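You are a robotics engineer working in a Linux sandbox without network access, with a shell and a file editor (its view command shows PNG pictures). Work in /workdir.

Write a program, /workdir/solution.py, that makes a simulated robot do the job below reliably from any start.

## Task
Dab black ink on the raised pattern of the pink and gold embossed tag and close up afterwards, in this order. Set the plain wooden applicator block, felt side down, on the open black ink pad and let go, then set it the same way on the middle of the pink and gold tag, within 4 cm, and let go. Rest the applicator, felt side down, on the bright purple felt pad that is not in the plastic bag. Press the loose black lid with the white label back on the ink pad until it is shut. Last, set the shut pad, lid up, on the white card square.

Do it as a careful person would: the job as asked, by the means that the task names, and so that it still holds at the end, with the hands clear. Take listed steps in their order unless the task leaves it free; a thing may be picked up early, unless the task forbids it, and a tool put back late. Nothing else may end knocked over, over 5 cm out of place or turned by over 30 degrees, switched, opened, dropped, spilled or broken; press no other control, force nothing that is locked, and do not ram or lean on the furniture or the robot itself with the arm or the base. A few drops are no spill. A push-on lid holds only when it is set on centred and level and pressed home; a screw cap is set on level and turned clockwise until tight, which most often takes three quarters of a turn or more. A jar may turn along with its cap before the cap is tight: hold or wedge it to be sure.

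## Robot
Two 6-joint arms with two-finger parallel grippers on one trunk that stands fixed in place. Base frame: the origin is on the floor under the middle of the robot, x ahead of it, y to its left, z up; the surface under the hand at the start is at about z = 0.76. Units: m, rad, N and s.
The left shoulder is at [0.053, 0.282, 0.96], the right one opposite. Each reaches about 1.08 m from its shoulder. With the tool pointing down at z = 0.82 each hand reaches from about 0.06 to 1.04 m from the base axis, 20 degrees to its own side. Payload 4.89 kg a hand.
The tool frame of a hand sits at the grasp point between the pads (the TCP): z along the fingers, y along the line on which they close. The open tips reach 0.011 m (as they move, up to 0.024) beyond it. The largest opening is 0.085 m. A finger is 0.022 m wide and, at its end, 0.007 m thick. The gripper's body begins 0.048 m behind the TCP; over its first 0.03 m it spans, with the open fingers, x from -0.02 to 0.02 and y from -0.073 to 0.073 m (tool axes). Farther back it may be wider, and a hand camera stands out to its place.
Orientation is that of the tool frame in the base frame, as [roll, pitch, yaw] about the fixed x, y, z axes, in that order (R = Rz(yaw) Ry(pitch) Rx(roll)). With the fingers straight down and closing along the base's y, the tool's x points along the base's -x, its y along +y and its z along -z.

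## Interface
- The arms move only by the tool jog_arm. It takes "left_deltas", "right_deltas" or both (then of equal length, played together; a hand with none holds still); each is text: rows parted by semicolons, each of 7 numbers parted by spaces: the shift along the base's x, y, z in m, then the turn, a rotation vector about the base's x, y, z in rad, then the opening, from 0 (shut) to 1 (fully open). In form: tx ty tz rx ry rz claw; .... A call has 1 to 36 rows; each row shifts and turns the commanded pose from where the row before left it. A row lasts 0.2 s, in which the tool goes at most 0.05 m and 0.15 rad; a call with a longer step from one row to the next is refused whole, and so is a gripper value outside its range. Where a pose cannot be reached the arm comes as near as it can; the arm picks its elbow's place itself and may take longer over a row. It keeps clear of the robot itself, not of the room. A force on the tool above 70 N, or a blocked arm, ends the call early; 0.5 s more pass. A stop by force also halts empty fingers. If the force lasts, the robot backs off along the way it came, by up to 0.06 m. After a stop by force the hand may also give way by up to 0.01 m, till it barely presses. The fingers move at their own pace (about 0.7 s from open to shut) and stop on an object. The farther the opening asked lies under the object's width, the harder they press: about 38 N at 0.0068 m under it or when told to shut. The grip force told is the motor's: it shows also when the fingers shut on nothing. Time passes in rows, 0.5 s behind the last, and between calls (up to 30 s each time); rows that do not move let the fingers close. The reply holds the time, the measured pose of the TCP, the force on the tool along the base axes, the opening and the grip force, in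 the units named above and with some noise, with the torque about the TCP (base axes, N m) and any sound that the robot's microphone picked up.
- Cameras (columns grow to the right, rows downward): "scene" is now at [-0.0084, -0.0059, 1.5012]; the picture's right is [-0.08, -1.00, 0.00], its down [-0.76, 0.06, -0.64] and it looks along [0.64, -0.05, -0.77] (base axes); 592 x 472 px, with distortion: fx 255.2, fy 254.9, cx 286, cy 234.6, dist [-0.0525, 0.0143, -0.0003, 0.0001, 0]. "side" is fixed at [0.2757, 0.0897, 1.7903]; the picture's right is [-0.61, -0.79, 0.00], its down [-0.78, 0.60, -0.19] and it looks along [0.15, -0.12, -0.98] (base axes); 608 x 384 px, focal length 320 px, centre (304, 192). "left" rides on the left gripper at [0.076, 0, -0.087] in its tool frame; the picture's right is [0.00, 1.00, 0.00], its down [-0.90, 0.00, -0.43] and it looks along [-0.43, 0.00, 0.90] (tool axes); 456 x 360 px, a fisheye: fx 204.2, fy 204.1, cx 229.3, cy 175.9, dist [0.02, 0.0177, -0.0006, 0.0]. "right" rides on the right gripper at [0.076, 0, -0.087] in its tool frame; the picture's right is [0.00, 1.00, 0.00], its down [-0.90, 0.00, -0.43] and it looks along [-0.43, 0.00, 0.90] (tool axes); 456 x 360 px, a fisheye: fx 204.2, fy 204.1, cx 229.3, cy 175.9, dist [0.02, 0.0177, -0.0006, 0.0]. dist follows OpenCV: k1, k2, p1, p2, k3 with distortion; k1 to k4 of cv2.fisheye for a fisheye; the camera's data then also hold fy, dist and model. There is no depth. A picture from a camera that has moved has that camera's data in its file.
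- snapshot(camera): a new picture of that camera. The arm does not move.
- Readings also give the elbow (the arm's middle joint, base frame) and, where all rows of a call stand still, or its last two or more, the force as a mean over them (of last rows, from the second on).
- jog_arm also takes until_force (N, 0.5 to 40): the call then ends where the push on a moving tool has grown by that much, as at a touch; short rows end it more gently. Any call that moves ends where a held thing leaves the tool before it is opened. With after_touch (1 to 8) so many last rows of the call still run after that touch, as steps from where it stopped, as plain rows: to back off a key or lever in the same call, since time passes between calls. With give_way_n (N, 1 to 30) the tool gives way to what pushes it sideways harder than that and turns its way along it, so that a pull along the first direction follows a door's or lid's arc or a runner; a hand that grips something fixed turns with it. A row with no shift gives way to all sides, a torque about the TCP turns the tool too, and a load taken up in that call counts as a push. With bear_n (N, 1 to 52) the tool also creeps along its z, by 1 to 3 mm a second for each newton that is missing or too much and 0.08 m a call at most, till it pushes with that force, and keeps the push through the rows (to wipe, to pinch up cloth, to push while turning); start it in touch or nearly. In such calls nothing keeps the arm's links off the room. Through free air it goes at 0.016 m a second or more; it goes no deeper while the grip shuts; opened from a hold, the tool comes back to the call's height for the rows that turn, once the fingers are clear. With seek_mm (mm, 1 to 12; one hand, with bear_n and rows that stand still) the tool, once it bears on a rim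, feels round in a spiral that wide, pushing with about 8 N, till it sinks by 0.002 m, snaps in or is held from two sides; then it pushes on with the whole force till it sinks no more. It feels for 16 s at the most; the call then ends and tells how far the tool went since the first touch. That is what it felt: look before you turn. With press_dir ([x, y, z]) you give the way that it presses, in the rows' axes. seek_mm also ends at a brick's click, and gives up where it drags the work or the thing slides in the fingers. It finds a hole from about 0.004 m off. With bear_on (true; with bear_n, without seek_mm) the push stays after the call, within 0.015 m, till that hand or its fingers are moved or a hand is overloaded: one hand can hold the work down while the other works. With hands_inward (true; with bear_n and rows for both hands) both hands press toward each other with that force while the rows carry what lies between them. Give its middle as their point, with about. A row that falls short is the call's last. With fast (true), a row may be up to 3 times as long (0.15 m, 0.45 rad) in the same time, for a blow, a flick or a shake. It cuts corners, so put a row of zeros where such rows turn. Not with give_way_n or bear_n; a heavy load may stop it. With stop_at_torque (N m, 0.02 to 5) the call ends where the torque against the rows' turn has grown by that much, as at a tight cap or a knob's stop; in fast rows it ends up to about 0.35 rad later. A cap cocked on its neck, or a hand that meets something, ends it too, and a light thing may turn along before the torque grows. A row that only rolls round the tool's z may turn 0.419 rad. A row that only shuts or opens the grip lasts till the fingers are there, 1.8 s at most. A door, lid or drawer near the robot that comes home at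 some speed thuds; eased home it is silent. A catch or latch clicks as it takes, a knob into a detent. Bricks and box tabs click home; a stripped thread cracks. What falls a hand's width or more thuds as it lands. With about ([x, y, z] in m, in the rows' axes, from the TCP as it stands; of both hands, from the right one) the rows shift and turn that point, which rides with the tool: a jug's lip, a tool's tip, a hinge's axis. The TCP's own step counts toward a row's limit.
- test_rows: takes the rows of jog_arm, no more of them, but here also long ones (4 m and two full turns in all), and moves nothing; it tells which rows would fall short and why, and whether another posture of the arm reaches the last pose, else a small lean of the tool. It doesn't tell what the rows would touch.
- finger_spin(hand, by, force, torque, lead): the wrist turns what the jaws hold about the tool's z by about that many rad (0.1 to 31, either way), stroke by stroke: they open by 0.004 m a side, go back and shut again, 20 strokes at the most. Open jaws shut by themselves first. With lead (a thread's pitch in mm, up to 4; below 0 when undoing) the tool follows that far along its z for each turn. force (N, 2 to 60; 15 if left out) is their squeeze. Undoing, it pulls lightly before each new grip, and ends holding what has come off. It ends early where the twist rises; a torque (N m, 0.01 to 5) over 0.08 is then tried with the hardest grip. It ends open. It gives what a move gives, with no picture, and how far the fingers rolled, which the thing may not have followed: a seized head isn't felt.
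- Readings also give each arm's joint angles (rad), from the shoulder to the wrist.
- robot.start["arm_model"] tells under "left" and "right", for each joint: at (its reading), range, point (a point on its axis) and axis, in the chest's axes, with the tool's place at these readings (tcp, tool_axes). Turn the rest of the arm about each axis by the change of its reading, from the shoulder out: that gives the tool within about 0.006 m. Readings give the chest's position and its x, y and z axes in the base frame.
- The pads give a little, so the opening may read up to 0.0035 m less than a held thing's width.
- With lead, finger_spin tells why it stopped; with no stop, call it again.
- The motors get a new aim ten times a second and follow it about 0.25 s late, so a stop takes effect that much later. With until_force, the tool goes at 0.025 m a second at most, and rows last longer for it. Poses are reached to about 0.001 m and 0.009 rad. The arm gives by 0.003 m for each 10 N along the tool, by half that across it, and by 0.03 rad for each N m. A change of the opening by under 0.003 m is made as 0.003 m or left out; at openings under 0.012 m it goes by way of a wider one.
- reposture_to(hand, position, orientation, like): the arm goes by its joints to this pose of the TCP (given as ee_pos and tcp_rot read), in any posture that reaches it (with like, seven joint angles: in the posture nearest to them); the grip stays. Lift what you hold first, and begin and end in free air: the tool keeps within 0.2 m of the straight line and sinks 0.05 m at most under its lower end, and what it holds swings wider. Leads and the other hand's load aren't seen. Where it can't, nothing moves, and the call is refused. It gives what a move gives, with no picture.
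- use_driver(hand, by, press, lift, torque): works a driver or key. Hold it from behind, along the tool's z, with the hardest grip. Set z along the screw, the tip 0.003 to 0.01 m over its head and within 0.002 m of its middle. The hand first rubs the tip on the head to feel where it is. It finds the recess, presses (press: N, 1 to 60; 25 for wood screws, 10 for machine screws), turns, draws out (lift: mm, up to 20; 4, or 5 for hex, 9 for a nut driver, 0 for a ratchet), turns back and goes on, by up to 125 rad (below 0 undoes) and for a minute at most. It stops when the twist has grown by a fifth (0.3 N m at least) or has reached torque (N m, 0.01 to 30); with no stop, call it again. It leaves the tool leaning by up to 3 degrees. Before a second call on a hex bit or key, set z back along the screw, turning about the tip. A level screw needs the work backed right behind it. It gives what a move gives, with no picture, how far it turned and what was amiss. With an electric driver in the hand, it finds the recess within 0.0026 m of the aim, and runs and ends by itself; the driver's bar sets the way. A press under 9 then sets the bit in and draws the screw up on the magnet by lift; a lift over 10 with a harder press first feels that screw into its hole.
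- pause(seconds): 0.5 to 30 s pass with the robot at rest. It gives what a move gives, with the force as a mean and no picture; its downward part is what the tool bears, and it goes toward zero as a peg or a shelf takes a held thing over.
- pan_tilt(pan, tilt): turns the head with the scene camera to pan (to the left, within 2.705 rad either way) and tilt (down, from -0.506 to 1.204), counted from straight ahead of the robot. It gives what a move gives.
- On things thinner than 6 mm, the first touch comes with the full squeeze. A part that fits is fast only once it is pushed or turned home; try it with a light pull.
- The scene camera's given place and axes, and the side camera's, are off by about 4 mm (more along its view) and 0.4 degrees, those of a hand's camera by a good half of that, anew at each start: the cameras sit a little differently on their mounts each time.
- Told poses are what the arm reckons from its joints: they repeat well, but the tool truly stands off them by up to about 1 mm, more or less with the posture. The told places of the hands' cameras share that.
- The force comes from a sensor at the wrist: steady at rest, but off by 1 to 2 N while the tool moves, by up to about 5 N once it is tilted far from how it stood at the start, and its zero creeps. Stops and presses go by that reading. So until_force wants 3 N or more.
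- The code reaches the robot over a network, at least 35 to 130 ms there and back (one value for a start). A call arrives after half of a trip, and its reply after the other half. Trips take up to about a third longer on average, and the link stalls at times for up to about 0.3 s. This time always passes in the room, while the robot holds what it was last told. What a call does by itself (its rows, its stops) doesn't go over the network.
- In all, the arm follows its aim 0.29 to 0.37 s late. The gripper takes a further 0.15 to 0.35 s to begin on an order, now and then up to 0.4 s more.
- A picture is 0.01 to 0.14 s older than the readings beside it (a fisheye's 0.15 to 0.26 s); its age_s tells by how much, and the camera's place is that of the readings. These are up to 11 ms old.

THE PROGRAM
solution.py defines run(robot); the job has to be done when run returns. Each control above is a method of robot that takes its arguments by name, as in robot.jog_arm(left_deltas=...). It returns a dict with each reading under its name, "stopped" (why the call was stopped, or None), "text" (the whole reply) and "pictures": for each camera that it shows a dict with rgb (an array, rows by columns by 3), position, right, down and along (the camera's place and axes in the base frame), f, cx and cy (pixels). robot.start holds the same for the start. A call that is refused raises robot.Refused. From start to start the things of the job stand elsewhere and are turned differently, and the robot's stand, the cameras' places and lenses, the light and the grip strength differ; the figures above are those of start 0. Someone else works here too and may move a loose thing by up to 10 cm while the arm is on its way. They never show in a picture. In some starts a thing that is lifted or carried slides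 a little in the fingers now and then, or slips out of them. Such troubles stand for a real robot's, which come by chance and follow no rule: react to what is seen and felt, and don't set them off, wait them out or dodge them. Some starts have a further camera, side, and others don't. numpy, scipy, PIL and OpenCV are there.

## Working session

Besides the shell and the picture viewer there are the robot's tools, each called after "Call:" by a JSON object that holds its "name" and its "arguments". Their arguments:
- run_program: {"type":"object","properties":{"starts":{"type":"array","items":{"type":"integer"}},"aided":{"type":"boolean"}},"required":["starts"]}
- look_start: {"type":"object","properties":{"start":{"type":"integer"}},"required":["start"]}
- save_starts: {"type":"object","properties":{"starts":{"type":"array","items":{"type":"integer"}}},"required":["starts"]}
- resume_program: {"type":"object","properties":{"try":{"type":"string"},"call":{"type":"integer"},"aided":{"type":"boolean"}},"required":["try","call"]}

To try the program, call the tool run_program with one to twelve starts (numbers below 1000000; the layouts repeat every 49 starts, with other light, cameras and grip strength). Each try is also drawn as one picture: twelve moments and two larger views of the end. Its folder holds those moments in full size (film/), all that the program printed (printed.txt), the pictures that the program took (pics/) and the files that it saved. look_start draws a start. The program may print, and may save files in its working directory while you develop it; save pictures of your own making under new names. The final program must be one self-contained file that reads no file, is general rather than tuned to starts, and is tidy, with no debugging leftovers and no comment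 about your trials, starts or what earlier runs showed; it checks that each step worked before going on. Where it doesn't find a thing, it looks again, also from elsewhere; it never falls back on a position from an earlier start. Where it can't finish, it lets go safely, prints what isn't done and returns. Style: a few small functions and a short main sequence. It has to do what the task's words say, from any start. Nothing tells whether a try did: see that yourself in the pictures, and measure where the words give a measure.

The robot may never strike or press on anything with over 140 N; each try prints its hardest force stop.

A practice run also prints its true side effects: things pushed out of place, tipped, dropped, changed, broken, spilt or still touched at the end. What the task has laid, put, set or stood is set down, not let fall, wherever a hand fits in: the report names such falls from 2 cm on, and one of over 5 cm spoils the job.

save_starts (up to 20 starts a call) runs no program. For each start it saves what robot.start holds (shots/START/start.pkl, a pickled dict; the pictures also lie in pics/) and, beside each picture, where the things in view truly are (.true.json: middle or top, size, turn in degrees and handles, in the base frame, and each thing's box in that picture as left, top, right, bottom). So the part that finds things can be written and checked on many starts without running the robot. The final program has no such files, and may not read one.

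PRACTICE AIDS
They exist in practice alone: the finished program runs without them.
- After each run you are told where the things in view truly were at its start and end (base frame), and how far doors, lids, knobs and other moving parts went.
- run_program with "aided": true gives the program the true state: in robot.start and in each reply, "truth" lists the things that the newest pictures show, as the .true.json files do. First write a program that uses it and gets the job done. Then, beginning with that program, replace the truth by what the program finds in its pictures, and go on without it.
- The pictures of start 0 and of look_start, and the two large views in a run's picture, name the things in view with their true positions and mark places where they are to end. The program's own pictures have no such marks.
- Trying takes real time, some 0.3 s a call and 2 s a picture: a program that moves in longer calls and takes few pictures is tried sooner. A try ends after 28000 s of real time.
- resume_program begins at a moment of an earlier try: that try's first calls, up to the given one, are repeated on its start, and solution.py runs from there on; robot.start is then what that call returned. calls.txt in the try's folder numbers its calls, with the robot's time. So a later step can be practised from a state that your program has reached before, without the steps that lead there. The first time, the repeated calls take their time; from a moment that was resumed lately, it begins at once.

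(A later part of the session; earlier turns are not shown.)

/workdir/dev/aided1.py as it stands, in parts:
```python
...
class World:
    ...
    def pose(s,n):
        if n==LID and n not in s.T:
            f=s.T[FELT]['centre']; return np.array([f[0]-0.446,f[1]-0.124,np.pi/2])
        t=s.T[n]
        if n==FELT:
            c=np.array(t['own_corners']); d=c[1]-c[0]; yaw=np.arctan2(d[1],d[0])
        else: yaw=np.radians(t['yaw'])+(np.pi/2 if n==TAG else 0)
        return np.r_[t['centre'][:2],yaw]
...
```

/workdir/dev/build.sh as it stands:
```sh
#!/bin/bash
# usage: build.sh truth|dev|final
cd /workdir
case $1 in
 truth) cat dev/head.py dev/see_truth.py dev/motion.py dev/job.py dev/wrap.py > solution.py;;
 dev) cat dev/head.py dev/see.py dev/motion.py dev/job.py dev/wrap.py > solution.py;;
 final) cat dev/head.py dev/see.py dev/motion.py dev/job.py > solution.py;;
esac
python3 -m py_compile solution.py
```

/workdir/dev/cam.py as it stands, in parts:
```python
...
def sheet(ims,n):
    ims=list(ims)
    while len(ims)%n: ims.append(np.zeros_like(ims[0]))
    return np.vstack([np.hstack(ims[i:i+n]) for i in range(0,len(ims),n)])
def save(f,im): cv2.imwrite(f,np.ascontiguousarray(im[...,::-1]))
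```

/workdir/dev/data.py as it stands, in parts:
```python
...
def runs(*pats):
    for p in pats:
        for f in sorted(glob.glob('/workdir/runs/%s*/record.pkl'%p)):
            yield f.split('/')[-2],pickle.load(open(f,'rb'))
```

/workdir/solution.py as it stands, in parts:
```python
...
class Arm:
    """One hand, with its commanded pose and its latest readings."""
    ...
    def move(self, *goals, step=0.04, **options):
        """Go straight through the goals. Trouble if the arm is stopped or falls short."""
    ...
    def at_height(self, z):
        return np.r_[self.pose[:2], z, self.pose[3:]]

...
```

View /workdir/dev/a.png

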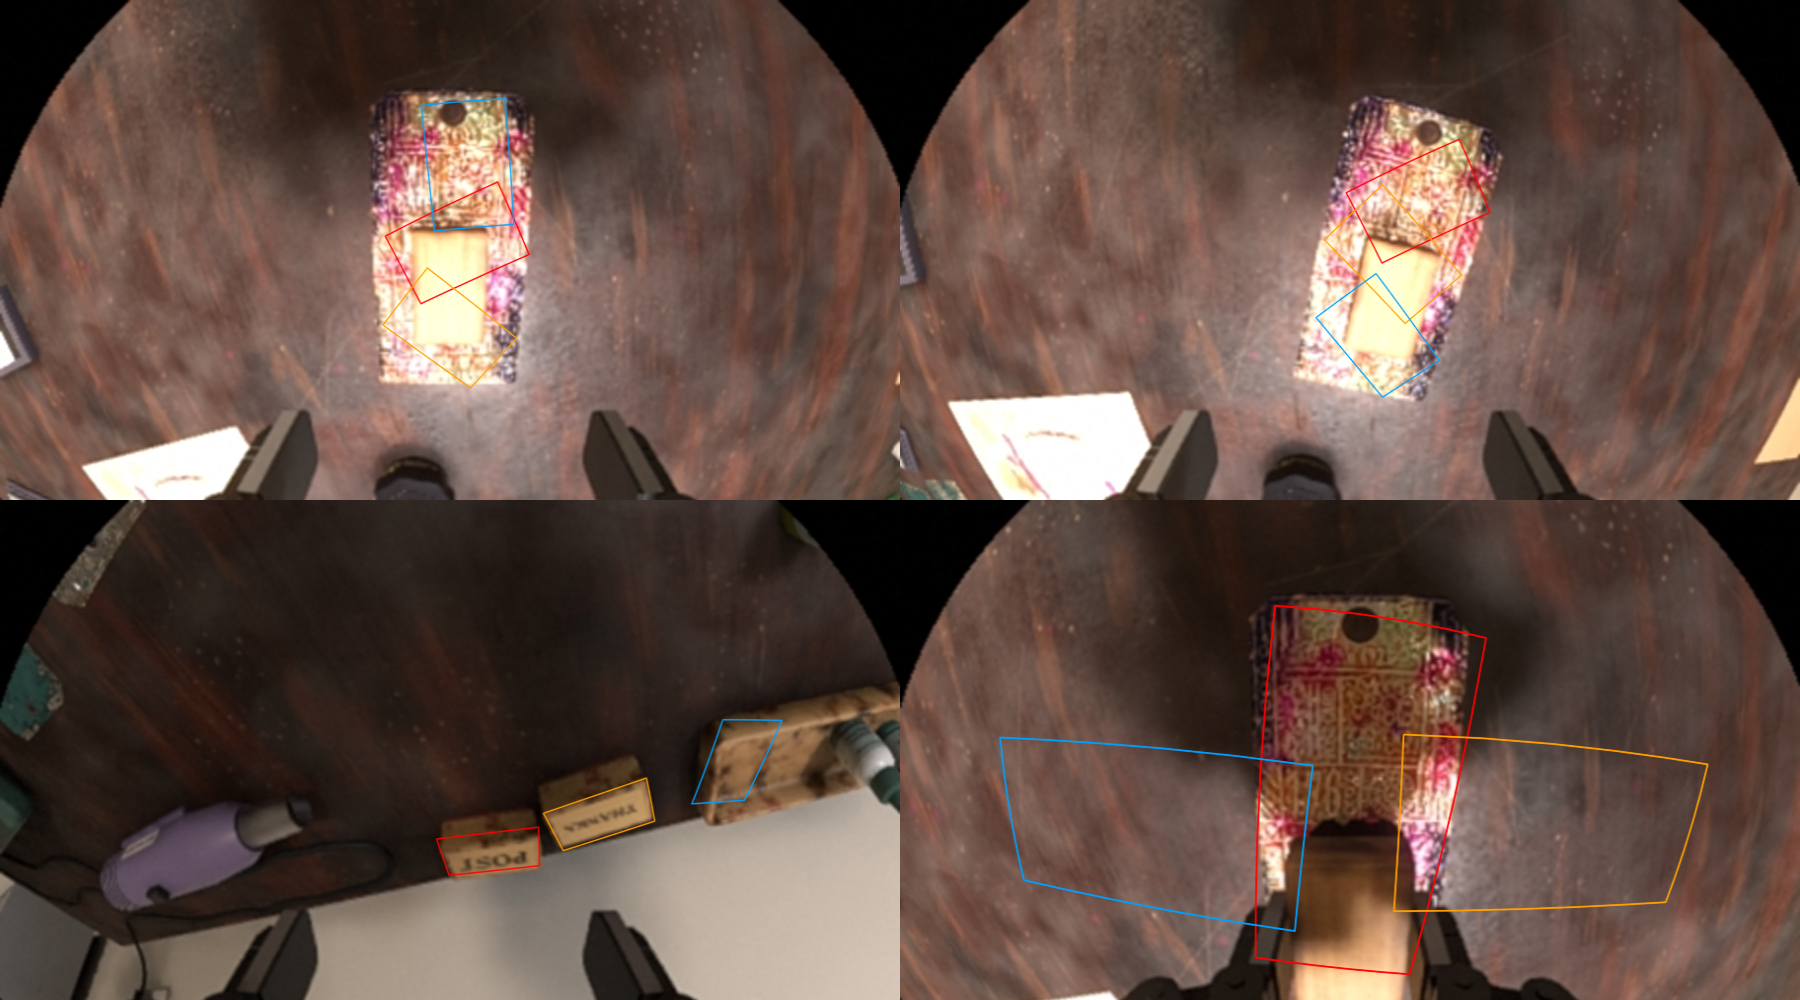

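```bash
cd /workdir/dev; cat lib.py; python3 - <<'E'
from lib import *
R=next(runs('038_start201'))[1]
for r in R:
    t=r['pic']['truth']; f=t.get('used brown applicator felt'); a=t.get('wooden ink applicator')
    print(r['pic']['n'],r['pic']['cam'],r['thing'],a and a['centre'],f and (f['centre'],f.get('foot_top_z')),'used brown applicator felt' in r['pic']['shown'])
    if r['pic']['n']>40: break
E
ls ../runs/038_start201 ../runs/038_start201/film; ls ../runs/038_start201/pics | head -50 | tr '\n' ' '
```

```text
import sys,pickle,time,types,warnings; sys.path.insert(0,'/workdir/dev')
from data import *
from cam import sheet,save
import cv2
from scipy.spatial.transform import Rotation
def load():
    src=''.join(open('/workdir/dev/'+f).read()+'\n' for f in ('head.py','see.py','motion.py','job.py','wrap.py'))
    S=types.ModuleType('S'); exec(src,S.__dict__); return S
S=load(); BY={t.name:t for t in (S.APPLICATOR,S.PAD,S.LID,S.SHUT_PAD,S.TAG,S.FELT,S.CARD,S.SHEET,S.FALLEN_LID)}
def view(p):
    c=p['cam']
    if c=='scene': return S.View(p)
    return S.View(p).without_hand()
def draw(im,v,th,pl,col,k=1):
    for o in th.outlines:
        c=pl[:2]+S.turned(np.array([[1,1],[1,-1],[-1,-1],[-1,1]])*[o.length/2,o.width/2]+[o.offset,0],pl[3])
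        c=np.concatenate([np.linspace(a,b,6) for a,b in zip(c,np.roll(c,-1,0))])
        cv2.polylines(im,[(((v.project(np.c_[c,np.full(len(c),pl[2]+o.top)])+.5)*k-.5)*16).astype(np.int32)],True,col,1,cv2.LINE_AA,4)
4 scene craft sheet [0.69, 0.15, 0.773] None False
4 scene applicator [0.69, 0.15, 0.773] None False
6 left applicator [0.69, 0.15, 0.773] None False
4 scene ink pad [0.69, 0.15, 0.773] None False
9 right ink pad [0.69, 0.15, 0.773] None False
12 left applicator [0.69, 0.15, 0.773] None False
26 left ink pad [0.721, -0.195, 0.803] None False
32 left applicator [0.703, -0.176, 0.787] None False
32 left ink pad [0.703, -0.176, 0.787] None False
4 scene tag [0.69, 0.15, 0.773] None False
34 left tag [0.703, -0.176, 0.787] None False
36 left applicator [0.703, -0.176, 0.787] None False
41 left tag [0.486, 0.219, 0.805] None False
../runs/038_start201:
calls.txt
film
film.png
log.txt
pics
printed.txt
record.pkl
solution.py

../runs/038_start201/film:
00_0s.png
01_15s.png
02_39s.png
03_67s.png
04_90s.png
05_107s.png
06_131s.png
07_155s.png
08_188s.png
09_222s.png
10_263s.png
11_283s.png
000_left.json 000_left.png 000_right.json 000_right.png 000_scene.json 000_scene.png 000_side.json 000_side.png 005_scene.json 005_scene.png 008_left.json 008_left.png 012_right.json 012_right.png 016_left.json 016_left.png 036_left.json 036_left.png 044_left.json 044_left.png 047_left.json 047_left.png 049_left.json 049_left.png 056_left.json 056_left.png 063_left.json 063_left.png 066_left.json 066_left.png 068_left.json 068_left.png 075_left.json 075_left.png 082_left.json 082_left.png 084_left.json 084_left.png 088_right.json 088_right.png 091_right.json 091_right.png 101_scene.json 101_scene.png 103_right.json 103_right.png 105_right.json 105_right.png 107_right.json 107_right.png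 
```

```bash
cd /workdir/dev; python3 - <<'E'
from lib import *
d='../runs/038_start201/'
ims=[cv2.imread(d+f)[...,::-1] for f in ('pics/005_scene.png','pics/101_scene.png')]
ims=[cv2.resize(i[130:330,130:430],(900,600),interpolation=cv2.INTER_CUBIC) for i in ims]
ims+=[cv2.resize(cv2.imread(d+f)[...,::-1],(900,600),interpolation=cv2.INTER_CUBIC) for f in ('pics/016_left.png','pics/036_left.png')]
save('a.png',cv2.resize(sheet(ims,2),None,fx=.8,fy=.8))
E
sed -n '18,30p' ../runs/038_start201/log.txt | cut -c1-200 | grep -v MOVED;  grep -i "sound\|heard" ../runs/038_start201/log.txt | cut -c1-200
```

```text
12 snapshot {'camera': 'left'}
   recognise applicator [0.6889, 0.1519, 0.76, 2.7767] true [0.69, 0.15, 0.76, 2.775] err 2.2 mm 0.1 deg 0.2s
   PLAN applicator ink pad left 0.036 [ 0.689  0.152  0.791 -0.365  0.   ] [ 0.701 -0.177  0.807 -0.755  0.   ] 0.0 [[0.705, 0.059], [0.661, 0.269]] 0.0s
13 l 4  t 34.8 [0.6889, 0.1521, 0.8217] [-21.1  -0.1] [-0.2, 0.4, 0.1] 0.0503
14 l 6 5 t 36.6 [0.6891, 0.152, 0.7905] [-21.1  -0.1] [-0.2, -0.5, 0.0] 0.0503
15 l 1  t 38.6 [0.689, 0.1519, 0.7916] [-21.1  -0.1] [-0.3, 0.3, 0.0] 0.0359
16 l 8  t 40.9 [0.6891, 0.1519, 0.8062] [-21.1  -0.1] [0.1, 0.0, -1.2] 0.0359
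17 r 22  t 47.0 [0.7043, 0.0592, 0.811] [64.9 34.2] [1.4, 0.2, -0.6] 0.0
18 r 18 4 t 50.6 [0.7054, 0.0592, 0.7865] [64.9 34.2] [1.0, -0.6, 0.6] 0.0 stopped in row 16 (right hand): the force on the tool changed by as much as was asked; the commanded pose now lies on the row
19 r 2  t 51.7 [0.7054, 0.0591, 0.7864] [64.9 34.3] [0.5, -0.5, 5.6] 0.0
98 r 35 25 t 239.2 [0.7013, -0.1746, 0.7918] [-43.3   0.4] [0.1, -0.2, 2.4] 0.0659 heard: snap stopped in row 21 (right hand): the force on the tool changed by as much as was asked; the commanded pose
```

View /workdir/dev/a.png

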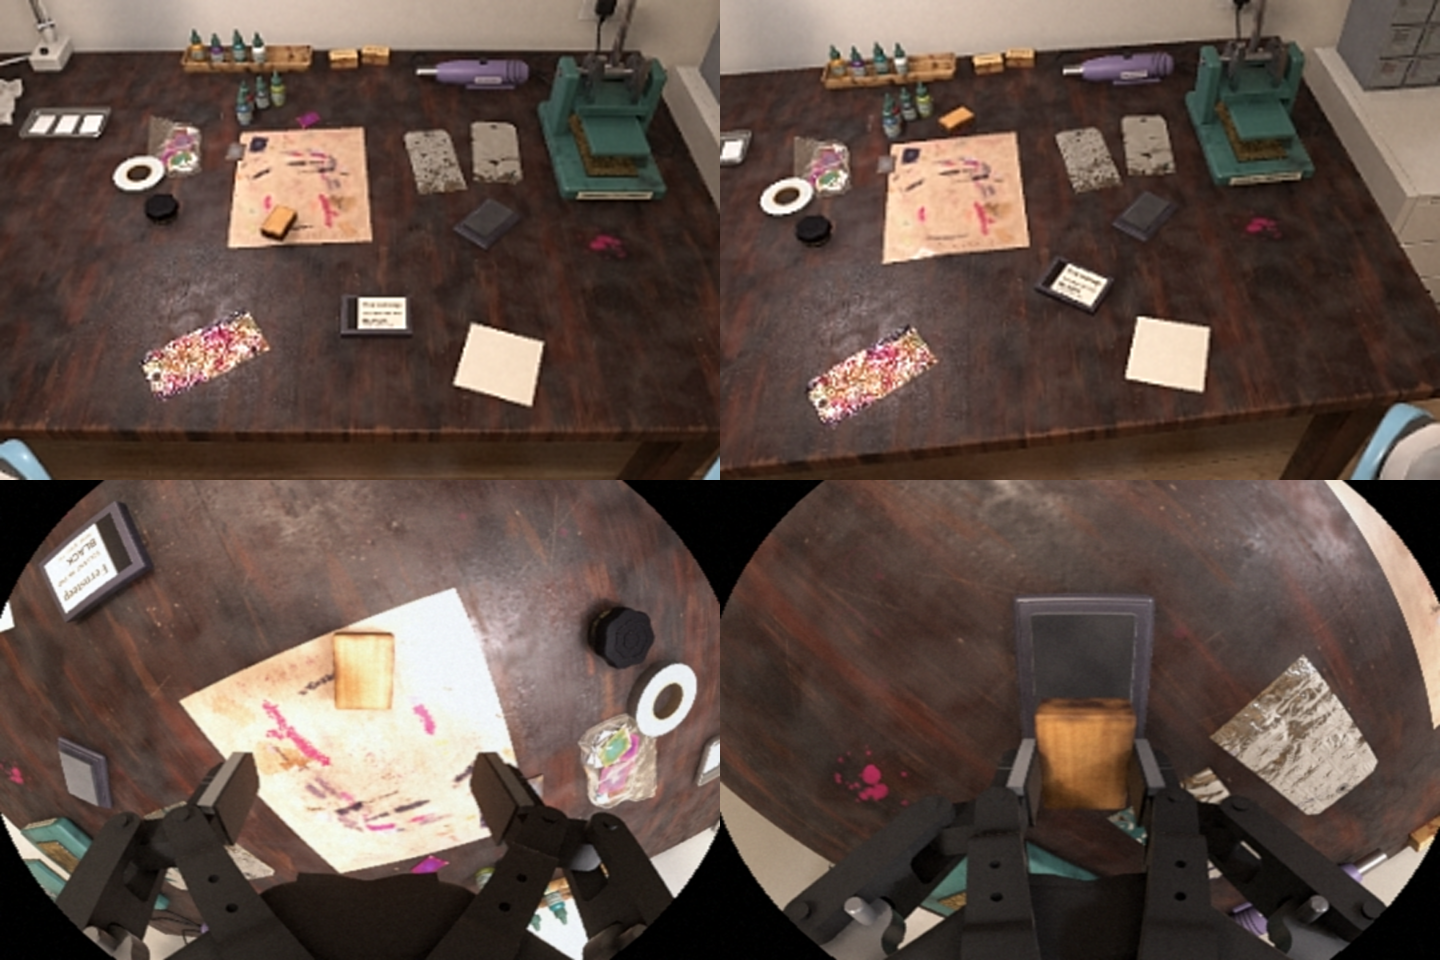

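```bash
cd /workdir; for f in runs/0{1,2,3}*_start*/log.txt; do z=$(grep -o "END ('wooden ink applicator', \[[^]]*\]" $f | grep -o "0\.7[0-9]*\]"); [ -n "$z" ] && echo -n "$(echo $f | cut -d/ -f2 | sed 's/_start/:/')=$z "; done; echo; grep -H "MOVED wooden.* [1-9][0-9]* None" runs/0{2,3}*_start*/log.txt | sed 's/runs.//; s/.log.txt: *MOVED wooden ink applicator//' | awk '!s[$1]++' | head -20; ls dev; cat dev/t_rec2.py; cat dev/data.py
```

```text
020:51=0.776] 020:54=0.776] 020:58=0.776] 020:79=0.773] 021:128=0.776] 021:61=0.776] 021:66=0.776] 021:69=0.776] 021:71=0.776] 021:75=0.776] 021:80=0.776] 021:87=0.776] 021:88=0.776] 021:90=0.776] 023:100=0.776] 023:71=0.776] 023:98=0.776] 024:157=0.776] 024:164=0.776] 024:173=0.776] 024:177=0.776] 024:185=0.776] 024:186=0.776] 025:147=0.776] 025:148=0.776] 025:150=0.776] 025:151=0.776] 025:153=0.776] 025:154=0.776] 025:155=0.776] 025:158=0.776] 026:148=0.773] 027:148=0.773] 029:148=0.773] 030:148=0.773] 031:148=0.773] 032:148=0.773] 033:148=0.773] 034:148=0.773] 035:148=0.773] 036:148=0.773] 037:148=0.773] 038:153=0.776] 038:200=0.774] 038:201=0.773] 038:203=0.776] 038:204=0.776] 038:205=0.776] 038:207=0.776] 038:208=0.776] 038:209=0.776] 038:210=0.776] 
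020_start51 [0.31, 0.179, 0.774] 57.0 -> [0.891, 0.105, 0.808] 132.0 1 None
020_start58 [0.945, 0.127, 0.804] 82.0 -> [0.922, 0.134, 0.804] 82.0 1 None
021_start128 [0.986, 0.068, 0.773] -84.0 -> [0.651, -0.244, 0.807] -61.0 1 None
021_start61 [0.58, -0.1, 0.804] 171.0 -> [0.576, -0.125, 0.804] 171.0 1 None
021_start66 [0.58, -0.198, 0.807] -60.0 -> [0.566, -0.177, 0.804] -60.0 1 None
021_start71 [0.75, 0.313, 0.801] -103.0 -> [0.703, -0.218, 0.802] -164.0 1 None
021_start75 [0.684, -0.213, 0.79] 99.0 -> [0.532, 0.284, 0.806] 169.0 1 None
021_start80 [0.736, 0.324, 0.801] -35.0 -> [0.666, 0.019, 0.806] 15.0 1 None
021_start90 [0.407, 0.153, 0.774] 133.0 -> [0.492, 0.142, 0.774] 130.0 2 None
023_start100 [0.669, 0.272, 0.801] 78.0 -> [0.629, -0.183, 0.808] 39.0 1 None
023_start71 [0.986, 0.104, 0.806] 130.0 -> [0.969, 0.121, 0.806] 130.0 1 None
024_start157 [0.496, 0.368, 0.774] -89.0 -> [0.939, 0.14, 0.807] -52.0 1 None
024_start164 [0.372, 0.159, 0.774] -29.0 -> [0.883, 0.053, 0.808] -52.0 1 None
024_start173 [0.685, -0.215, 0.79] 99.0 -> [0.529, 0.283, 0.806] 169.0 1 None
025_start147 [0.816, -0.058, 0.801] 178.0 -> [0.648, -0.203, 0.806] 170.0 1 None
025_start154 [0.391, 0.362, 0.774] 171.0 -> [0.932, 0.102, 0.804] 129.0 1 None
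025_start155 [0.655, -0.114, 0.808] -137.0 -> [0.635, -0.132, 0.804] -137.0 2 None
038_start200 [0.911, 0.067, 0.773] 148.0 -> [0.606, -0.193, 0.803] 67.0 3 None
038_start201 [0.663, 0.268, 0.808] 159.0 -> [0.721, -0.195, 0.803] 137.0 2 None
038_start203 [0.64, -0.001, 0.773] -162.0 -> [0.64, -0.001, 0.786] -162.0 1 None
a.png
aided1.py
aidlib.py
b.png
base.py
build.sh
cam.py
col.npy
data.py
exp_down.py
exp_drop.py
exp_felt.py
exp_fine.py
exp_press.py
exp_seek.py
exp_slide.py
exp_slow.py
exp_stretch.py
exp_tips.py
exp_wipe.py
h.png
head.py
job.py
job_v1.py
kin.py
lg.sh
lib.py
m0.png
m12.png
m24.png
m36.png
motion.py
motion_v1.py
moved.py
offsets.json
see.py
see_truth.py
show.py
t_app.py
t_bias.py
t_cal.py
t_col.py
t_conf.py
t_false.py
t_gone.py
t_lid.py
t_lid2.py
t_lid3.py
t_over.py
t_over2.py
t_over3.py
t_over4.py
t_over5.py
t_plan.py
t_rec.py
t_rec2.py
t_shut.py
t_shut2.py
t_shut3.py
truth.py
v.png
v_conf.py
wrap.py
wrap_v1.py
from lib import *
from multiprocessing import Pool
np.set_printoptions(suppress=True,linewidth=160,precision=2)
TH=[BY[k] for k in sys.argv[1].split(',')]
def one(a):
    name,R=a; out=[]; seen=set()
    for r in R:
        p=r['pic']
        if r['fn']!='recognise' or p['n'] in seen: continue
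        seen.add(p['n']); v=view(p); near=np.array(r['args'][0][:2]); ap=S.true_place(S.APPLICATOR,p['truth']); lid=S.true_place(S.LID,p['truth'])
        for th in TH:
            t=S.true_place(th,p['truth'])
            if t is None: continue
            z=t[2] if S.distance(t,near)<0.1 else .76
            covered=th in(S.PAD,S.TAG,S.FELT,S.CARD) and any(o is not None and S.distance(o,t)<0.06 for o in (ap,lid))
            shut=S.distance(lid,S.true_place(S.PAD,p['truth']))<0.02
            if th is S.SHUT_PAD and not shut or th is S.LID and shut: continue
            got=False
            for sc,pl in v.search(th,near-.12,near+.12,z,th.gap):
                if sc<0.2: continue
                pl=v.refine(th,pl); d=S.distance(pl,t); ok=d<0.012 and not(th is S.PAD and shut); dup=got; got|=ok
                if d<0.012 and (dup or covered and not (th is S.PAD and shut)): continue
                out.append((th.name,name[9:],p['n'],ok,round(float(sc),2),round(float(v.mottling(th,pl)),2),round(S.distance(t,near)*1e3),round(d*1e3)))
            if not got and not covered and S.distance(t,near)<0.08: out.append((th.name,name[9:],p['n'],True,0,0,round(S.distance(t,near)*1e3),-1))
    return out
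if __name__=='__main__':
  cv2.setNumThreads(0); A=sum(Pool(2).map(one,list(runs(*sys.argv[2:]))),[])
  for th in TH:
    T=[a[1:] for a in A if a[0]==th.name and a[3] and a[6]<80]; F=[a[1:] for a in A if a[0]==th.name and not a[3]]
    f=lambda L:' '.join('%s:%d(%.2f m%.2f n%d d%d)'%(a[0],a[1],*a[3:]) for a in L[:5])
    print(th.name,len(T),th.least_likeness,th.most_mottling,'\n  weak true',f(sorted(T,key=lambda a:a[3])),'\n  mottled true',f(sorted(T,key=lambda a:-a[4])[:2]),'\n  false plain',f(sorted([a for a in F if a[4]<th.most_mottling],key=lambda a:-a[3])),'\n  false strong',f(sorted([a for a in F if a[3]>th.least_likeness and a[4]>=th.most_mottling],key=lambda a:a[4])))
import pickle,glob,numpy as np
def runs(*pats):
    for p in pats:
        for f in sorted(glob.glob('/workdir/runs/%s*/record.pkl'%p)):
            yield f.split('/')[-2],pickle.load(open(f,'rb'))
```

```bash
cd /workdir; grep "MOVED wooden\|PRINT\|END" runs/020_start79/log.txt | cut -c1-140 | head -20; cd dev; time python3 t_rec2.py applicator 021 023 024 025 038 2>&1 | cut -c1-420
```

```text
PRINT applicator onto ink pad: the fingers met something over the applicator
PRINT applicator onto ink pad: the fingers met something over the applicator
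PRINT applicator onto ink pad: the fingers met something over the applicator
PRINT applicator onto ink pad: the fingers met something over the applicator
PRINT applicator onto ink pad: the fingers met something over the applicator
PRINT applicator onto ink pad: the fingers met something over the applicator
PRINT Not done: applicator onto ink pad.
PRINT Not done: applicator onto tag.
PRINT Not done: applicator onto purple felt.
PRINT Not done: lid onto ink pad.
PRINT Not done: shut ink pad onto card.
END ('wooden ink applicator', [0.986, 0.068, 0.773], [0.763, 0.783]) ('purple felt pad', [0.916, 0.074, 0.761], None) ('black ink pad', [0.6
applicator 289 0.55 0.1 
  weak true 200:38(0.00 m0.00 n2 d-1) 200:43(0.00 m0.00 n13 d-1) 200:122(0.00 m0.00 n4 d-1) 200:165(0.00 m0.00 n15 d-1) 200:191(0.00 m0.00 n4 d-1) 
  mottled true 200:96(0.26 m0.10 n14 d9) 177:12(0.94 m0.06 n4 d4) 
  false plain 200:218(0.57 m0.09 n652 d647) 150:8(0.52 m0.07 n450 d425) 200:140(0.52 m0.09 n645 d650) 80:31(0.48 m0.03 n1 d50) 186:202(0.47 m0.06 n547 d677) 
  false strong 200:45(0.59 m0.10 n655 d649) 200:87(0.58 m0.10 n645 d647) 200:260(0.57 m0.10 n642 d645) 200:98(0.62 m0.11 n652 d650) 200:167(0.58 m0.11 n649 d646)
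real	2m22.065s
user	4m22.770s
sys	0m5.483s
```

```bash
cd /workdir/dev; python3 - <<'E'
from lib import *
R=next(runs('038_start201'))[1]
for r in R:
    if r['pic']['cam']=='scene': print(r['pic']['n'],len(r['pic']['shown']))
print(R[-1]['pic']['n'],R[0]['pic']['shown'])
E
cat > exp_side.py <<'E'

def job(robot):
    L,R=Arm(robot,'left'),Arm(robot,'right')
    L.opening=0.028
    L.move(np.r_[0.55,0.05,0.95,L.pose[3],0])
    L.move(np.r_[0.55,0.05,0.95,-1.57,0])
    L.move(np.r_[0.55,0.05,0.95,-1.57,0.9])
    R.move(np.r_[0.45,-0.3,0.98,0,0]); R.move(np.r_[0.55,-0.12,0.93,1.57,0]); R.move(np.r_[0.55,-0.12,0.93,1.57,1.0]); R.move(np.r_[0.55,-0.06,0.90,1.57,1.6][:5] if 0 else R.pose)
    o=robot.snapshot(camera='right'); print([(t['name'],t['centre']) for t in o['truth'] if 'appl' in t['name']])
    o=robot.snapshot(camera='scene'); print([(t['name'],t['centre']) for t in o['truth'] if 'appl' in t['name']])
E
sed -n '30,40p' ../runs/038_start201/calls.txt | cut -c1-90; cd ..; cat dev/exp_side.py >> solution.py
```

```text
4 5
4 5
4 5
4 5
4 5
4 5
78 5
78 5
78 5
78 5
119 ['wooden ink applicator', 'black ink pad', 'inked embossed tag', 'purple felt pad', 'white mount board square']
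30 95.0 s jog_arm
31 96.2 s jog_arm
32 96.3 s snapshot
33 100.9 s jog_arm
34 101.0 s snapshot
35 104.7 s jog_arm
36 104.8 s snapshot
37 107.0 s jog_arm
38 108.9 s jog_arm
39 110.9 s jog_arm
40 115.4 s jog_arm
```

Call:
{"name": "resume_program", "arguments": {"try": "038_start201", "call": 25, "aided": true}}

```text
start 201: the program ran to its end; ended at 105 s after 11 calls; force stops 0; side effects: applicator tipped; applicator is still touched; picture: runs/039_start201/film.png
truly, at the start (base frame, m): wooden ink applicator middle [0.69, 0.15, 0.773], turned 159.0 degrees; black ink pad middle [0.7, -0.175, 0.768], turned -43.0 degrees; inked embossed tag middle [0.462, 0.23, 0.761], turned 32.0 degrees; purple felt pad middle [0.966, 0.124, 0.761], its own corners [[0.941, 0.131, 0.761], [0.966, 0.103, 0.761], [0.986, 0.113, 0.761], [0.968, 0.147, 0.761]], 100% lying open; white mount board square middle [0.448, -0.163, 0.761], turned -19.0 degrees; upper die middle [0.862, -0.385, 0.848], slid to -0.0 (shut 0.0, open 0.038); press lever middle [0.918, -0.385, 0.997], turned to -0.0 degrees (shut 0.0, open 80.0); embossing press middle [0.87, -0.385, 0.837], turned -90.0 degrees; smooth foil tag middle [0.88, -0.211, 0.761], turned -94.0 degrees; fluted lid middle [0.721, 0.339, 0.78], turned -120.0 degrees; embossed silver tag middle [0.855, -0.099, 0.761], turned -82.0 degrees; embossing powder jar middle [0.721, 0.339, 0.771], turned -120.0 degrees; lamp head middle [0.835, 0.397, 1.303], turned to -0.0 degrees (shut -30.0, open 30.0); ink pad lid middle [0.52, 0.0, 0.766], turned -90.0 degrees; foil tape roll middle [0.806, 0.397, 0.768], turned -90.0 degrees; green felt pad middle [0.844, 0.335, 0.77], its own corners [[0.823, 0.345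, 0.766], [0.839, 0.313, 0.771], [0.864, 0.323, 0.774], [0.851, 0.357, 0.77]], 100% lying open
truly, at the end (base frame, m): wooden ink applicator middle [0.55, 0.031, 0.938], turned 90.0 degrees; black ink pad middle [0.7, -0.175, 0.768], turned -43.0 degrees; inked embossed tag middle [0.462, 0.23, 0.761], turned 32.0 degrees; purple felt pad middle [0.966, 0.124, 0.761], its own corners [[0.941, 0.131, 0.761], [0.966, 0.103, 0.761], [0.986, 0.113, 0.761], [0.968, 0.147, 0.761]], 100% lying open; white mount board square middle [0.448, -0.163, 0.761], turned -19.0 degrees; applicator's hook tape middle [0.55, 0.023, 0.932], turned 90.0 degrees; ink pad lid middle [0.52, 0.0, 0.766], turned -90.0 degrees; stained craft sheet middle [0.798, 0.126, 0.761], its own corners [[0.654, 0.231, 0.76], [0.662, 0.011, 0.76], [0.941, 0.021, 0.76], [0.933, 0.241, 0.76]], 100% lying open; embossed silver tag middle [0.855, -0.099, 0.761], turned -82.0 degrees; fluted lid middle [0.721, 0.339, 0.78], turned -120.0 degrees; smooth foil tag middle [0.88, -0.211, 0.761], turned -94.0 degrees; embossing powder jar middle [0.721, 0.339, 0.771], turned -120.0 degrees; upper die middle [0.862, -0.385, 0.848], slid to -0.0 (shut 0.0, open 0.038); black felt pad middle [0.898, 0.205, 0.762], its own corners [[0.879, 0.221, 0.762], [0.878, 0.192, 0.762], [0.914, 0.188, 0.762], [0.921, 0.218, 0.762]], 100% lying open; speckled grey felt pad middle [0.879, 0.245, 0.762], its own corners [[0.855, 0.259, 0.761], [0.858, 0.23, 0.762], [0.902, 0.231, 0.762], [0.901, 0.26, 0.761]], 100% lying open; embossing press middle [0.87, -0.385, 0.837], turned -90.0 degrees
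truly, parts that move: upper die slides from 0 (shut) to 38 (open) mm: -0 at the start, -0 to -0 on the way, -0 at the end; press lever turns from 0 (shut) to 80 (open) degrees: -0 at the start, -0 to -0 on the way, -0 at the end; lamp head turns from -30 (shut) to 30 (open) degrees: -0 at the start, -0 to -0 on the way, -0 at the end
[('wooden ink applicator', [0.55, 0.031, 0.938]), ("applicator's hook tape", [0.55, 0.023, 0.932])]
[('wooden ink applicator', [0.55, 0.031, 0.938]), ("applicator's hook tape", [0.55, 0.023, 0.932])]
```

```bash
cd /workdir/dev; ls ../runs/039_start201/pics; python3 - <<'E'
from lib import *
import glob
f=sorted(glob.glob('../runs/039_start201/pics/*right.png'))[-1]; g=sorted(glob.glob('../runs/039_start201/pics/*scene.png'))[-1]
a=cv2.imread(f)[...,::-1]; b=cv2.imread(g)[...,::-1]
b=np.clip(255*(b/255.)**0.6,0,255).astype(np.uint8)
save('a.png',sheet([cv2.resize(a,(760,600),interpolation=cv2.INTER_CUBIC),cv2.resize(b[140:300,190:392],(760,600),interpolation=cv2.INTER_CUBIC)],2))
E
```

```text
047_right.json
047_right.png
048_scene.json
048_scene.png
049_scene.json
049_scene.png
```

View /workdir/dev/a.png

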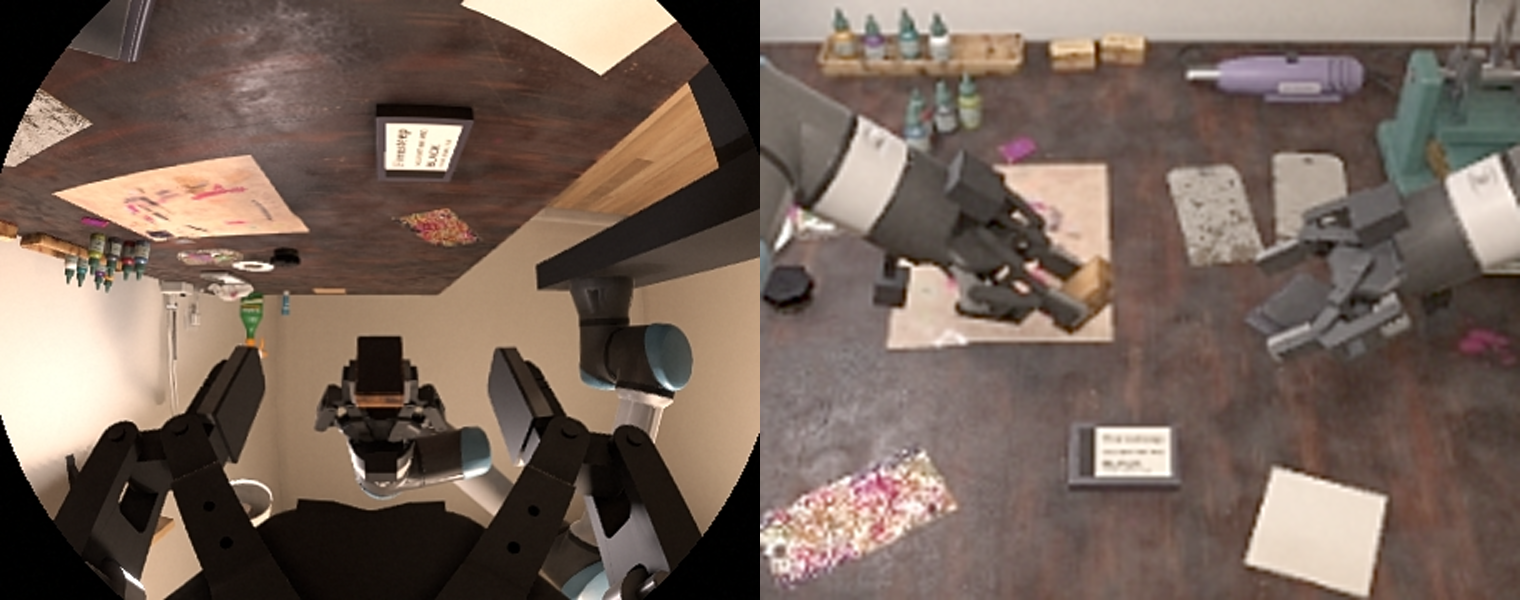

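```bash
cd /workdir; dev/build.sh dev; cat > dev/exp_side.py <<'E'

def job(robot):
    L,R=Arm(robot,'left'),Arm(robot,'right')
    L.opening=0.028
    show=lambda c: print(c,[(t['name'],t['centre']) for t in robot.snapshot(camera=c)['truth'] if 'appl' in t['name'] and 'wooden' not in t['name']])
    L.move(L.at_height(0.88))
    L.move(np.r_[0.70,0.2,0.86,0,0]); show('left')
    L.move(np.r_[0.55,0.05,0.95,-1.57,0])
    L.move(np.r_[0.55,0.05,0.95,-1.57,0.9])
    R.move(np.r_[0.45,-0.3,0.98,0,0]); R.move(np.r_[0.55,-0.12,0.93,1.57,0]); R.move(np.r_[0.55,-0.12,0.93,1.57,1.0])
    show('right')
E
cat dev/exp_side.py >> solution.py
```

```text
(no output)
```

Call:
{"name": "resume_program", "arguments": {"try": "038_start201", "call": 24, "aided": true}}

```text
start 201: the program ran to its end; ended at 101 s after 11 calls; force stops 0; side effects: applicator tipped; applicator is still touched; picture: runs/040_start201/film.png
truly, at the start (base frame, m): wooden ink applicator middle [0.69, 0.15, 0.773], turned 159.0 degrees; black ink pad middle [0.7, -0.175, 0.768], turned -43.0 degrees; inked embossed tag middle [0.462, 0.23, 0.761], turned 32.0 degrees; purple felt pad middle [0.966, 0.124, 0.761], its own corners [[0.941, 0.131, 0.761], [0.966, 0.103, 0.761], [0.986, 0.113, 0.761], [0.968, 0.147, 0.761]], 100% lying open; white mount board square middle [0.448, -0.163, 0.761], turned -19.0 degrees; upper die middle [0.862, -0.385, 0.848], slid to -0.0 (shut 0.0, open 0.038); press lever middle [0.918, -0.385, 0.997], turned to -0.0 degrees (shut 0.0, open 80.0); embossing press middle [0.87, -0.385, 0.837], turned -90.0 degrees; smooth foil tag middle [0.88, -0.211, 0.761], turned -94.0 degrees; fluted lid middle [0.721, 0.339, 0.78], turned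 -120.0 degrees; embossed silver tag middle [0.855, -0.099, 0.761], turned -82.0 degrees; embossing powder jar middle [0.721, 0.339, 0.771], turned -120.0 degrees; lamp head middle [0.835, 0.397, 1.303], turned to -0.0 degrees (shut -30.0, open 30.0); ink pad lid middle [0.52, 0.0, 0.766], turned -90.0 degrees; foil tape roll middle [0.806, 0.397, 0.768], turned -90.0 degrees; green felt pad middle [0.844, 0.335, 0.77], its own corners [[0.823, 0.345, 0.766], [0.839, 0.313, 0.771], [0.864, 0.323, 0.774], [0.851, 0.357, 0.77]], 100% lying open
truly, at the end (base frame, m): wooden ink applicator middle [0.55, 0.031, 0.937], turned 90.0 degrees; black ink pad middle [0.7, -0.175, 0.768], turned -43.0 degrees; inked embossed tag middle [0.462, 0.23, 0.761], turned 32.0 degrees; purple felt pad middle [0.966, 0.124, 0.761], its own corners [[0.941, 0.131, 0.761], [0.966, 0.103, 0.761], [0.986, 0.113, 0.761], [0.968, 0.147, 0.761]], 100% lying open; white mount board square middle [0.448, -0.163, 0.761], turned -19.0 degrees; applicator's hook tape middle [0.55, 0.024, 0.931], turned 90.0 degrees; ink pad lid middle [0.52, 0.0, 0.766], turned -90.0 degrees; stained craft sheet middle [0.798, 0.126, 0.761], its own corners [[0.654, 0.231, 0.76], [0.662, 0.011, 0.76], [0.941, 0.021, 0.76], [0.933, 0.241, 0.76]], 100% lying open; embossed silver tag middle [0.855, -0.099, 0.761], turned -82.0 degrees; fluted lid middle [0.721, 0.339, 0.78], turned -120.0 degrees; smooth foil tag middle [0.88, -0.211, 0.761], turned -94.0 degrees; embossing powder jar middle [0.721, 0.339, 0.771], turned -120.0 degrees; upper die middle [0.862, -0.385, 0.848], slid to -0.0 (shut 0.0, open 0.038); black felt pad middle [0.898, 0.205, 0.762], its own corners [[0.879, 0.221, 0.762], [0.878, 0.192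, 0.762], [0.914, 0.188, 0.762], [0.921, 0.218, 0.762]], 100% lying open; speckled grey felt pad middle [0.879, 0.245, 0.762], its own corners [[0.855, 0.259, 0.761], [0.858, 0.23, 0.762], [0.902, 0.231, 0.762], [0.901, 0.26, 0.761]], 100% lying open; embossing press middle [0.87, -0.385, 0.837], turned -90.0 degrees
truly, parts that move: upper die slides from 0 (shut) to 38 (open) mm: -0 at the start, -0 to -0 on the way, -0 at the end; press lever turns from 0 (shut) to 80 (open) degrees: -0 at the start, -0 to -0 on the way, -0 at the end; lamp head turns from -30 (shut) to 30 (open) degrees: -0 at the start, -0 to -0 on the way, -0 at the end
left
right
```

```bash
cd /workdir/dev; python3 - <<'E'
from lib import *
import glob
f=sorted(glob.glob('../runs/040_start201/pics/*right.png'))[-1]; g=sorted(glob.glob('../runs/040_start201/pics/*left.png'))[-1]
save('a.png',sheet([cv2.resize(cv2.imread(a)[...,::-1],(760,600),interpolation=cv2.INTER_CUBIC) for a in (f,g)],2))
E
```

```text
(no output)
```

View /workdir/dev/a.png

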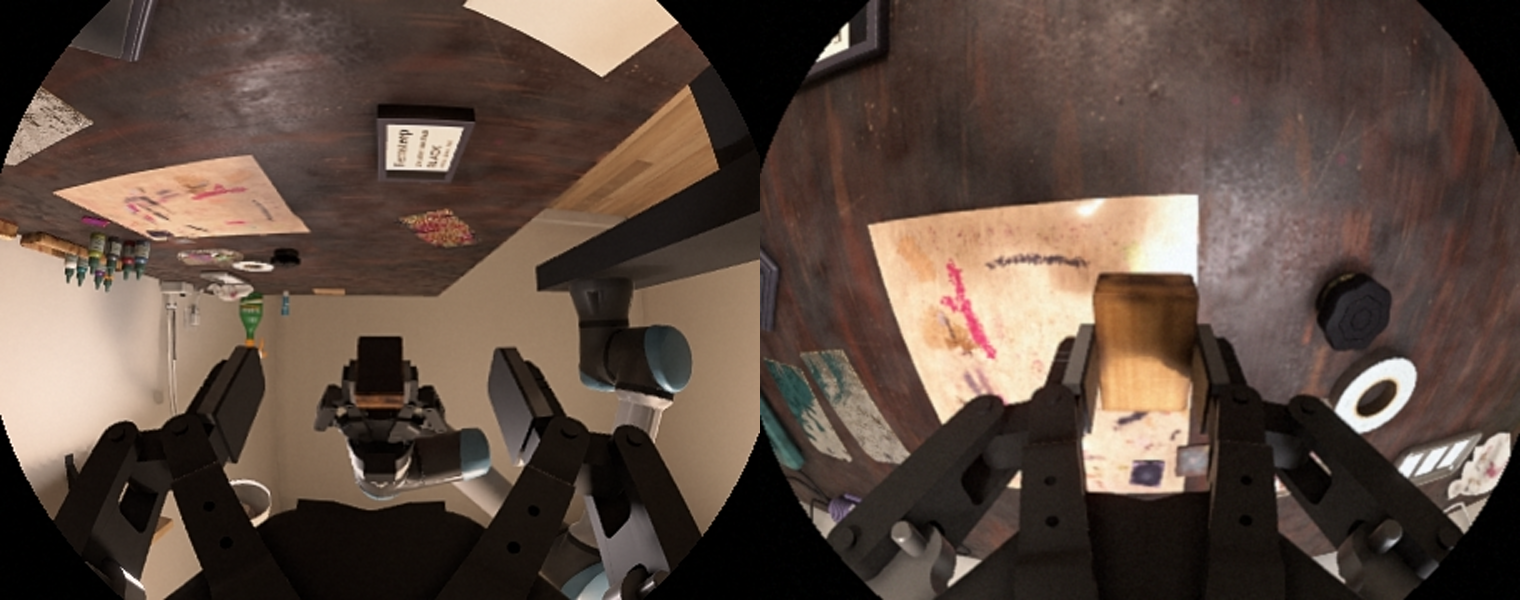

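```bash
cd /workdir; for f in felt slide slow stretch wipe down; do echo "--- $f"; cat dev/exp_$f.py | cut -c1-170 | head -24; done; ls runs | head -40 | tr '\n' ' '
```

```text
--- felt

def run(robot):
    log=open('log.txt','w'); say=print
    globals()['print']=lambda *a,**k: say(*a,file=log,flush=True)
    w=World(robot)
    for a in w.arms: a.park()
    w.note(robot.pan_tilt(pan=0.0,tilt=0.85)); w.snap('scene','s')
    L,R=w.arms; p=w.pose(APP); arm=R; FE='used brown applicator felt'
    yaw=wrap(p[2]+0.6*arm.side,np.pi)-0.6*arm.side
    a=grasp_pose(p[:2],yaw,0,0.036,0.76,0.008)
    arm.claw=0.62; arm.move(np.r_[a[:2],0.88,a[3:]],a+[0,0,.02,0,0]); arm.move(a,step=0.01); arm.grip(0)
    def check(tag):
        b=arm.cmd.copy(); w.T.pop(FE,None)
        arm.move(arm.at(a[2]+0.06)); w.snap('right','c'); w.snap('scene','c'); t=w.T.get(FE); say(tag,t and (t['centre'],t['yaw'],t['tilt']),w.T[APP]['centre'])
        return t if t and t['centre'][2]<0.77 else None
    off=None
    for F in (1,3,6,12,20):
        arm.move(arm.at(a[2]+0.003)); arm.move(arm.at(a[2]-F/2400),step=0.002); f0=w.last['right_wrist_force']
        arm.move(arm.cmd+[0.015,0,0,0,0],step=0.003); f1=w.last['right_wrist_force']
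        off=check('slide %s %s'%(f0,f1))
        if off: break
    if off:
        for F in (1,3,6,12,25):
            arm.move(np.r_[off['centre'][:2],a[2]+0.004,a[3:]]); arm.move(arm.at(a[2]-F/2400),step=0.002); o=w.last
--- slide

def run(robot):
    w=World(robot)
    for a in w.arms: a.park()
    w.note(robot.pan_tilt(pan=0.0,tilt=0.85)); w.snap('scene','s')
    def sh():
        t=w.T.get('stained craft sheet'); print('SHEET',t and (t['centre'],t['top_z'],t['own_corners']), w.T.get('used brown applicator felt',{}).get('centre'),w.last['le
    L,R=w.arms; p=w.pose(APP)
    f=w.T[FELT]['centre']; dx,dy=f[0]-0.866,f[1]-0.124
    if p[1]-dy>0.15: lift,pin=L,R
    else: lift,pin=R,L
    q=p[:2]+[0,0.075*pin.side]
    yaw=wrap(p[2],np.pi)
    if abs(yaw)>0.8: yaw=wrap(p[2]+0.5*lift.side,np.pi)-0.5*lift.side
    for t in np.arange(0,0.7,0.09):
        a=grasp_pose(p[:2],yaw,t,0.036,0.76,0.006)
        if lift.can(a): break
    g=grasp_pose(q,-pin.side*np.radians(65),0.6,0.0,0.76,0.0)
    print(a,g,pin.can(g))
    pin.claw=0; pin.move(np.r_[g[:2],0.88,g[3:]],g+[0,0,.012,0,0]); pin.move(g-[0,0,.01,0,0],step=0.002,until_force=4)
    pin.move(pin.at(pin.cmd[2]-0.004),step=0.002)
    lift.claw=0.62; lift.move(np.r_[a[:2],0.88,a[3:]],a+[0,0,.02,0,0]); lift.move(a,step=0.01); lift.grip(0); w.snap('scene','0'); sh()
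    lift.move(lift.at(a[2]+0.002),step=0.01)
    b=lift.cmd.copy()
--- slow

def run(robot):
    import os
    log=open('log.txt','w'); say=print
    globals()['print']=lambda *a,**k: say(*a,file=log,flush=True)
    w=World(robot)
    for a in w.arms: a.park()
    w.note(robot.pan_tilt(pan=0.0,tilt=0.85)); w.snap('scene','s')
    def sh(tag):
        w.snap('scene',tag)
        t=w.T.get('stained craft sheet'); a=w.T[APP]; say(tag,t['top_z'],t['centre'][:2],'app',a['foot_top_z'][0],w.last[lift.name+'_wrist_force'][1:]); return t['top_z']
    L,R=w.arms; p=w.pose(APP)
    f=w.T[FELT]['centre']; dx,dy=f[0]-0.866,f[1]-0.124
    if p[1]-dy>0.15: lift,pin=L,R
    else: lift,pin=R,L
    q=p[:2]+[0,0.075*pin.side]
    yaw=wrap(p[2],np.pi)
    if abs(yaw)>0.8: yaw=wrap(p[2]+0.5*lift.side,np.pi)-0.5*lift.side
    for t in np.arange(0,0.7,0.09):
        a=grasp_pose(p[:2],yaw,t,0.036,0.76,0.008)
        if lift.can(a): break
    g=grasp_pose(q,-pin.side*np.radians(65),0.6,0.0,0.76,0.0)
    pin.claw=0; pin.move(np.r_[g[:2],0.88,g[3:]],g+[0,0,.012,0,0]); pin.move(g-[0,0,.01,0,0],step=0.002,until_force=4)
    pin.move(pin.at(pin.cmd[2]-0.003),step=0.002)
--- stretch

def run(robot):
    import builtins
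    log=open('log.txt','w'); builtins_print=print
    globals()['print']=lambda *a,**k: builtins_print(*a,file=log,flush=True)
    w=World(robot)
    for a in w.arms: a.park()
    w.note(robot.pan_tilt(pan=0.0,tilt=0.85)); w.snap('scene','s')
    def sh(tag):
        w.snap('scene',tag)
        t=w.T.get('stained craft sheet'); a=w.T[APP]; builtins_print(tag,t['top_z'],'app',a['foot_top_z'][0],a['tilt'],w.last[arm.name+'_wrist_force'][2],arm.width()); re
    L,R=w.arms; p=w.pose(APP); arm=L if p[1]>0 else R
    for k,wd in ((0,0.036),(1,0.056)):
        p=w.pose(APP)
        yaw=wrap(p[2]+k*np.pi/2+0.5*arm.side,np.pi)-0.5*arm.side
        a=grasp_pose(p[:2],yaw,0,wd,0.76,0.006)
        arm.claw=(wd+0.012)/0.085; arm.move(np.r_[a[:2],0.84,a[3:]],a+[0,0,.02,0,0]); arm.move(a,step=0.01); arm.grip(wd+0.003)
        arm.move(a-[0,0,.012,0,0],step=0.002,until_force=10); arm.move(arm.at(arm.cmd[2]-0.007),step=0.002); sh('pressed %d'%k)
        arm.grip(wd+0.008); sh('spread')
        arm.grip(wd+0.016); sh('spread')
        arm.move(a,step=0.004); sh('up')
        arm.grip(0)
        z=arm.cmd[2]
        arm.move(arm.at(z+0.010),step=0.002); top=sh('LIFTED')
--- wipe

def run(robot):
    log=open('log.txt','w'); say=print
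    globals()['print']=lambda *a,**k: say(*a,file=log,flush=True)
    w=World(robot)
    for a in w.arms: a.park()
    w.note(robot.pan_tilt(pan=0.0,tilt=0.85)); w.snap('scene','s')
    def sh(tag):
        w.snap('scene',tag)
        t=w.T.get('stained craft sheet'); a=w.T[APP]; say(tag,t['top_z'],t['centre'][:2],'app',a['foot_top_z'][0],a['tilt'],w.last[lift.name+'_wrist_force'][1:],w.last[pi
    L,R=w.arms; p=w.pose(APP)
    f=w.T[FELT]['centre']; dx,dy=f[0]-0.866,f[1]-0.124
    if p[1]-dy>0.15: lift,pin=L,R
    else: lift,pin=R,L
    q=p[:2]+[0,0.075*pin.side]
    yaw=wrap(p[2]+0.6*lift.side,np.pi)-0.6*lift.side
    for t in np.arange(0,0.7,0.09):
        a=grasp_pose(p[:2],yaw,t,0.036,0.76,0.008)
        if lift.can(a): break
    g=grasp_pose(q,-pin.side*np.radians(65),0.6,0.0,0.76,0.0)
    pin.claw=0; pin.move(np.r_[g[:2],0.88,g[3:]],g+[0,0,.012,0,0]); pin.move(g-[0,0,.01,0,0],step=0.002,until_force=4)
    pin.move(pin.at(pin.cmd[2]-0.005),step=0.002)
    lift.claw=0.62; lift.move(np.r_[a[:2],0.88,a[3:]],a+[0,0,.02,0,0]); lift.move(a,step=0.01); lift.grip(0)
    lift.move(lift.at(a[2]-0.004),step=0.001); sh('press')
--- down

def run(robot):
    log=open('log.txt','w'); say=print
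    globals()['print']=lambda *a,**k: say(*a,file=log,flush=True)
    o=robot.pause(seconds=0.5); robot.start.update({k:v for k,v in o.items() if k!='pictures'})
    robot.start.setdefault('arm_model',{'left':None,'right':None})
    w=World(robot); L,R=w.arms; lift=R; lift.claw=0
    lift.move(lift.at(0.78),step=0.004,until_force=3.5); lift.grip(0.05); lift.move(lift.at(0.86)); w.snap('right','d'); say(w.T[APP]['foot_top_z'])
    L.claw=0; L.move(L.at(0.9)); L.park(); R.park()
004_start2 005_start2 006_start2 007_start0 007_start26 007_start39 008_start0 008_start2 008_start47 009_start0 009_start2 009_start47 010_start2 010_start47 011_start12 011_start2 011_start47 012_start12 012_start2 012_start47 013_start12 013_start2 013_start9 014_start12 014_start2 014_start9 015_start12 015_start13 015_start2 016_start2 017_start12 017_start2 018_start18 019_start12 019_start2 020_start51 020_start54 020_start58 020_start79 021_start128 
```

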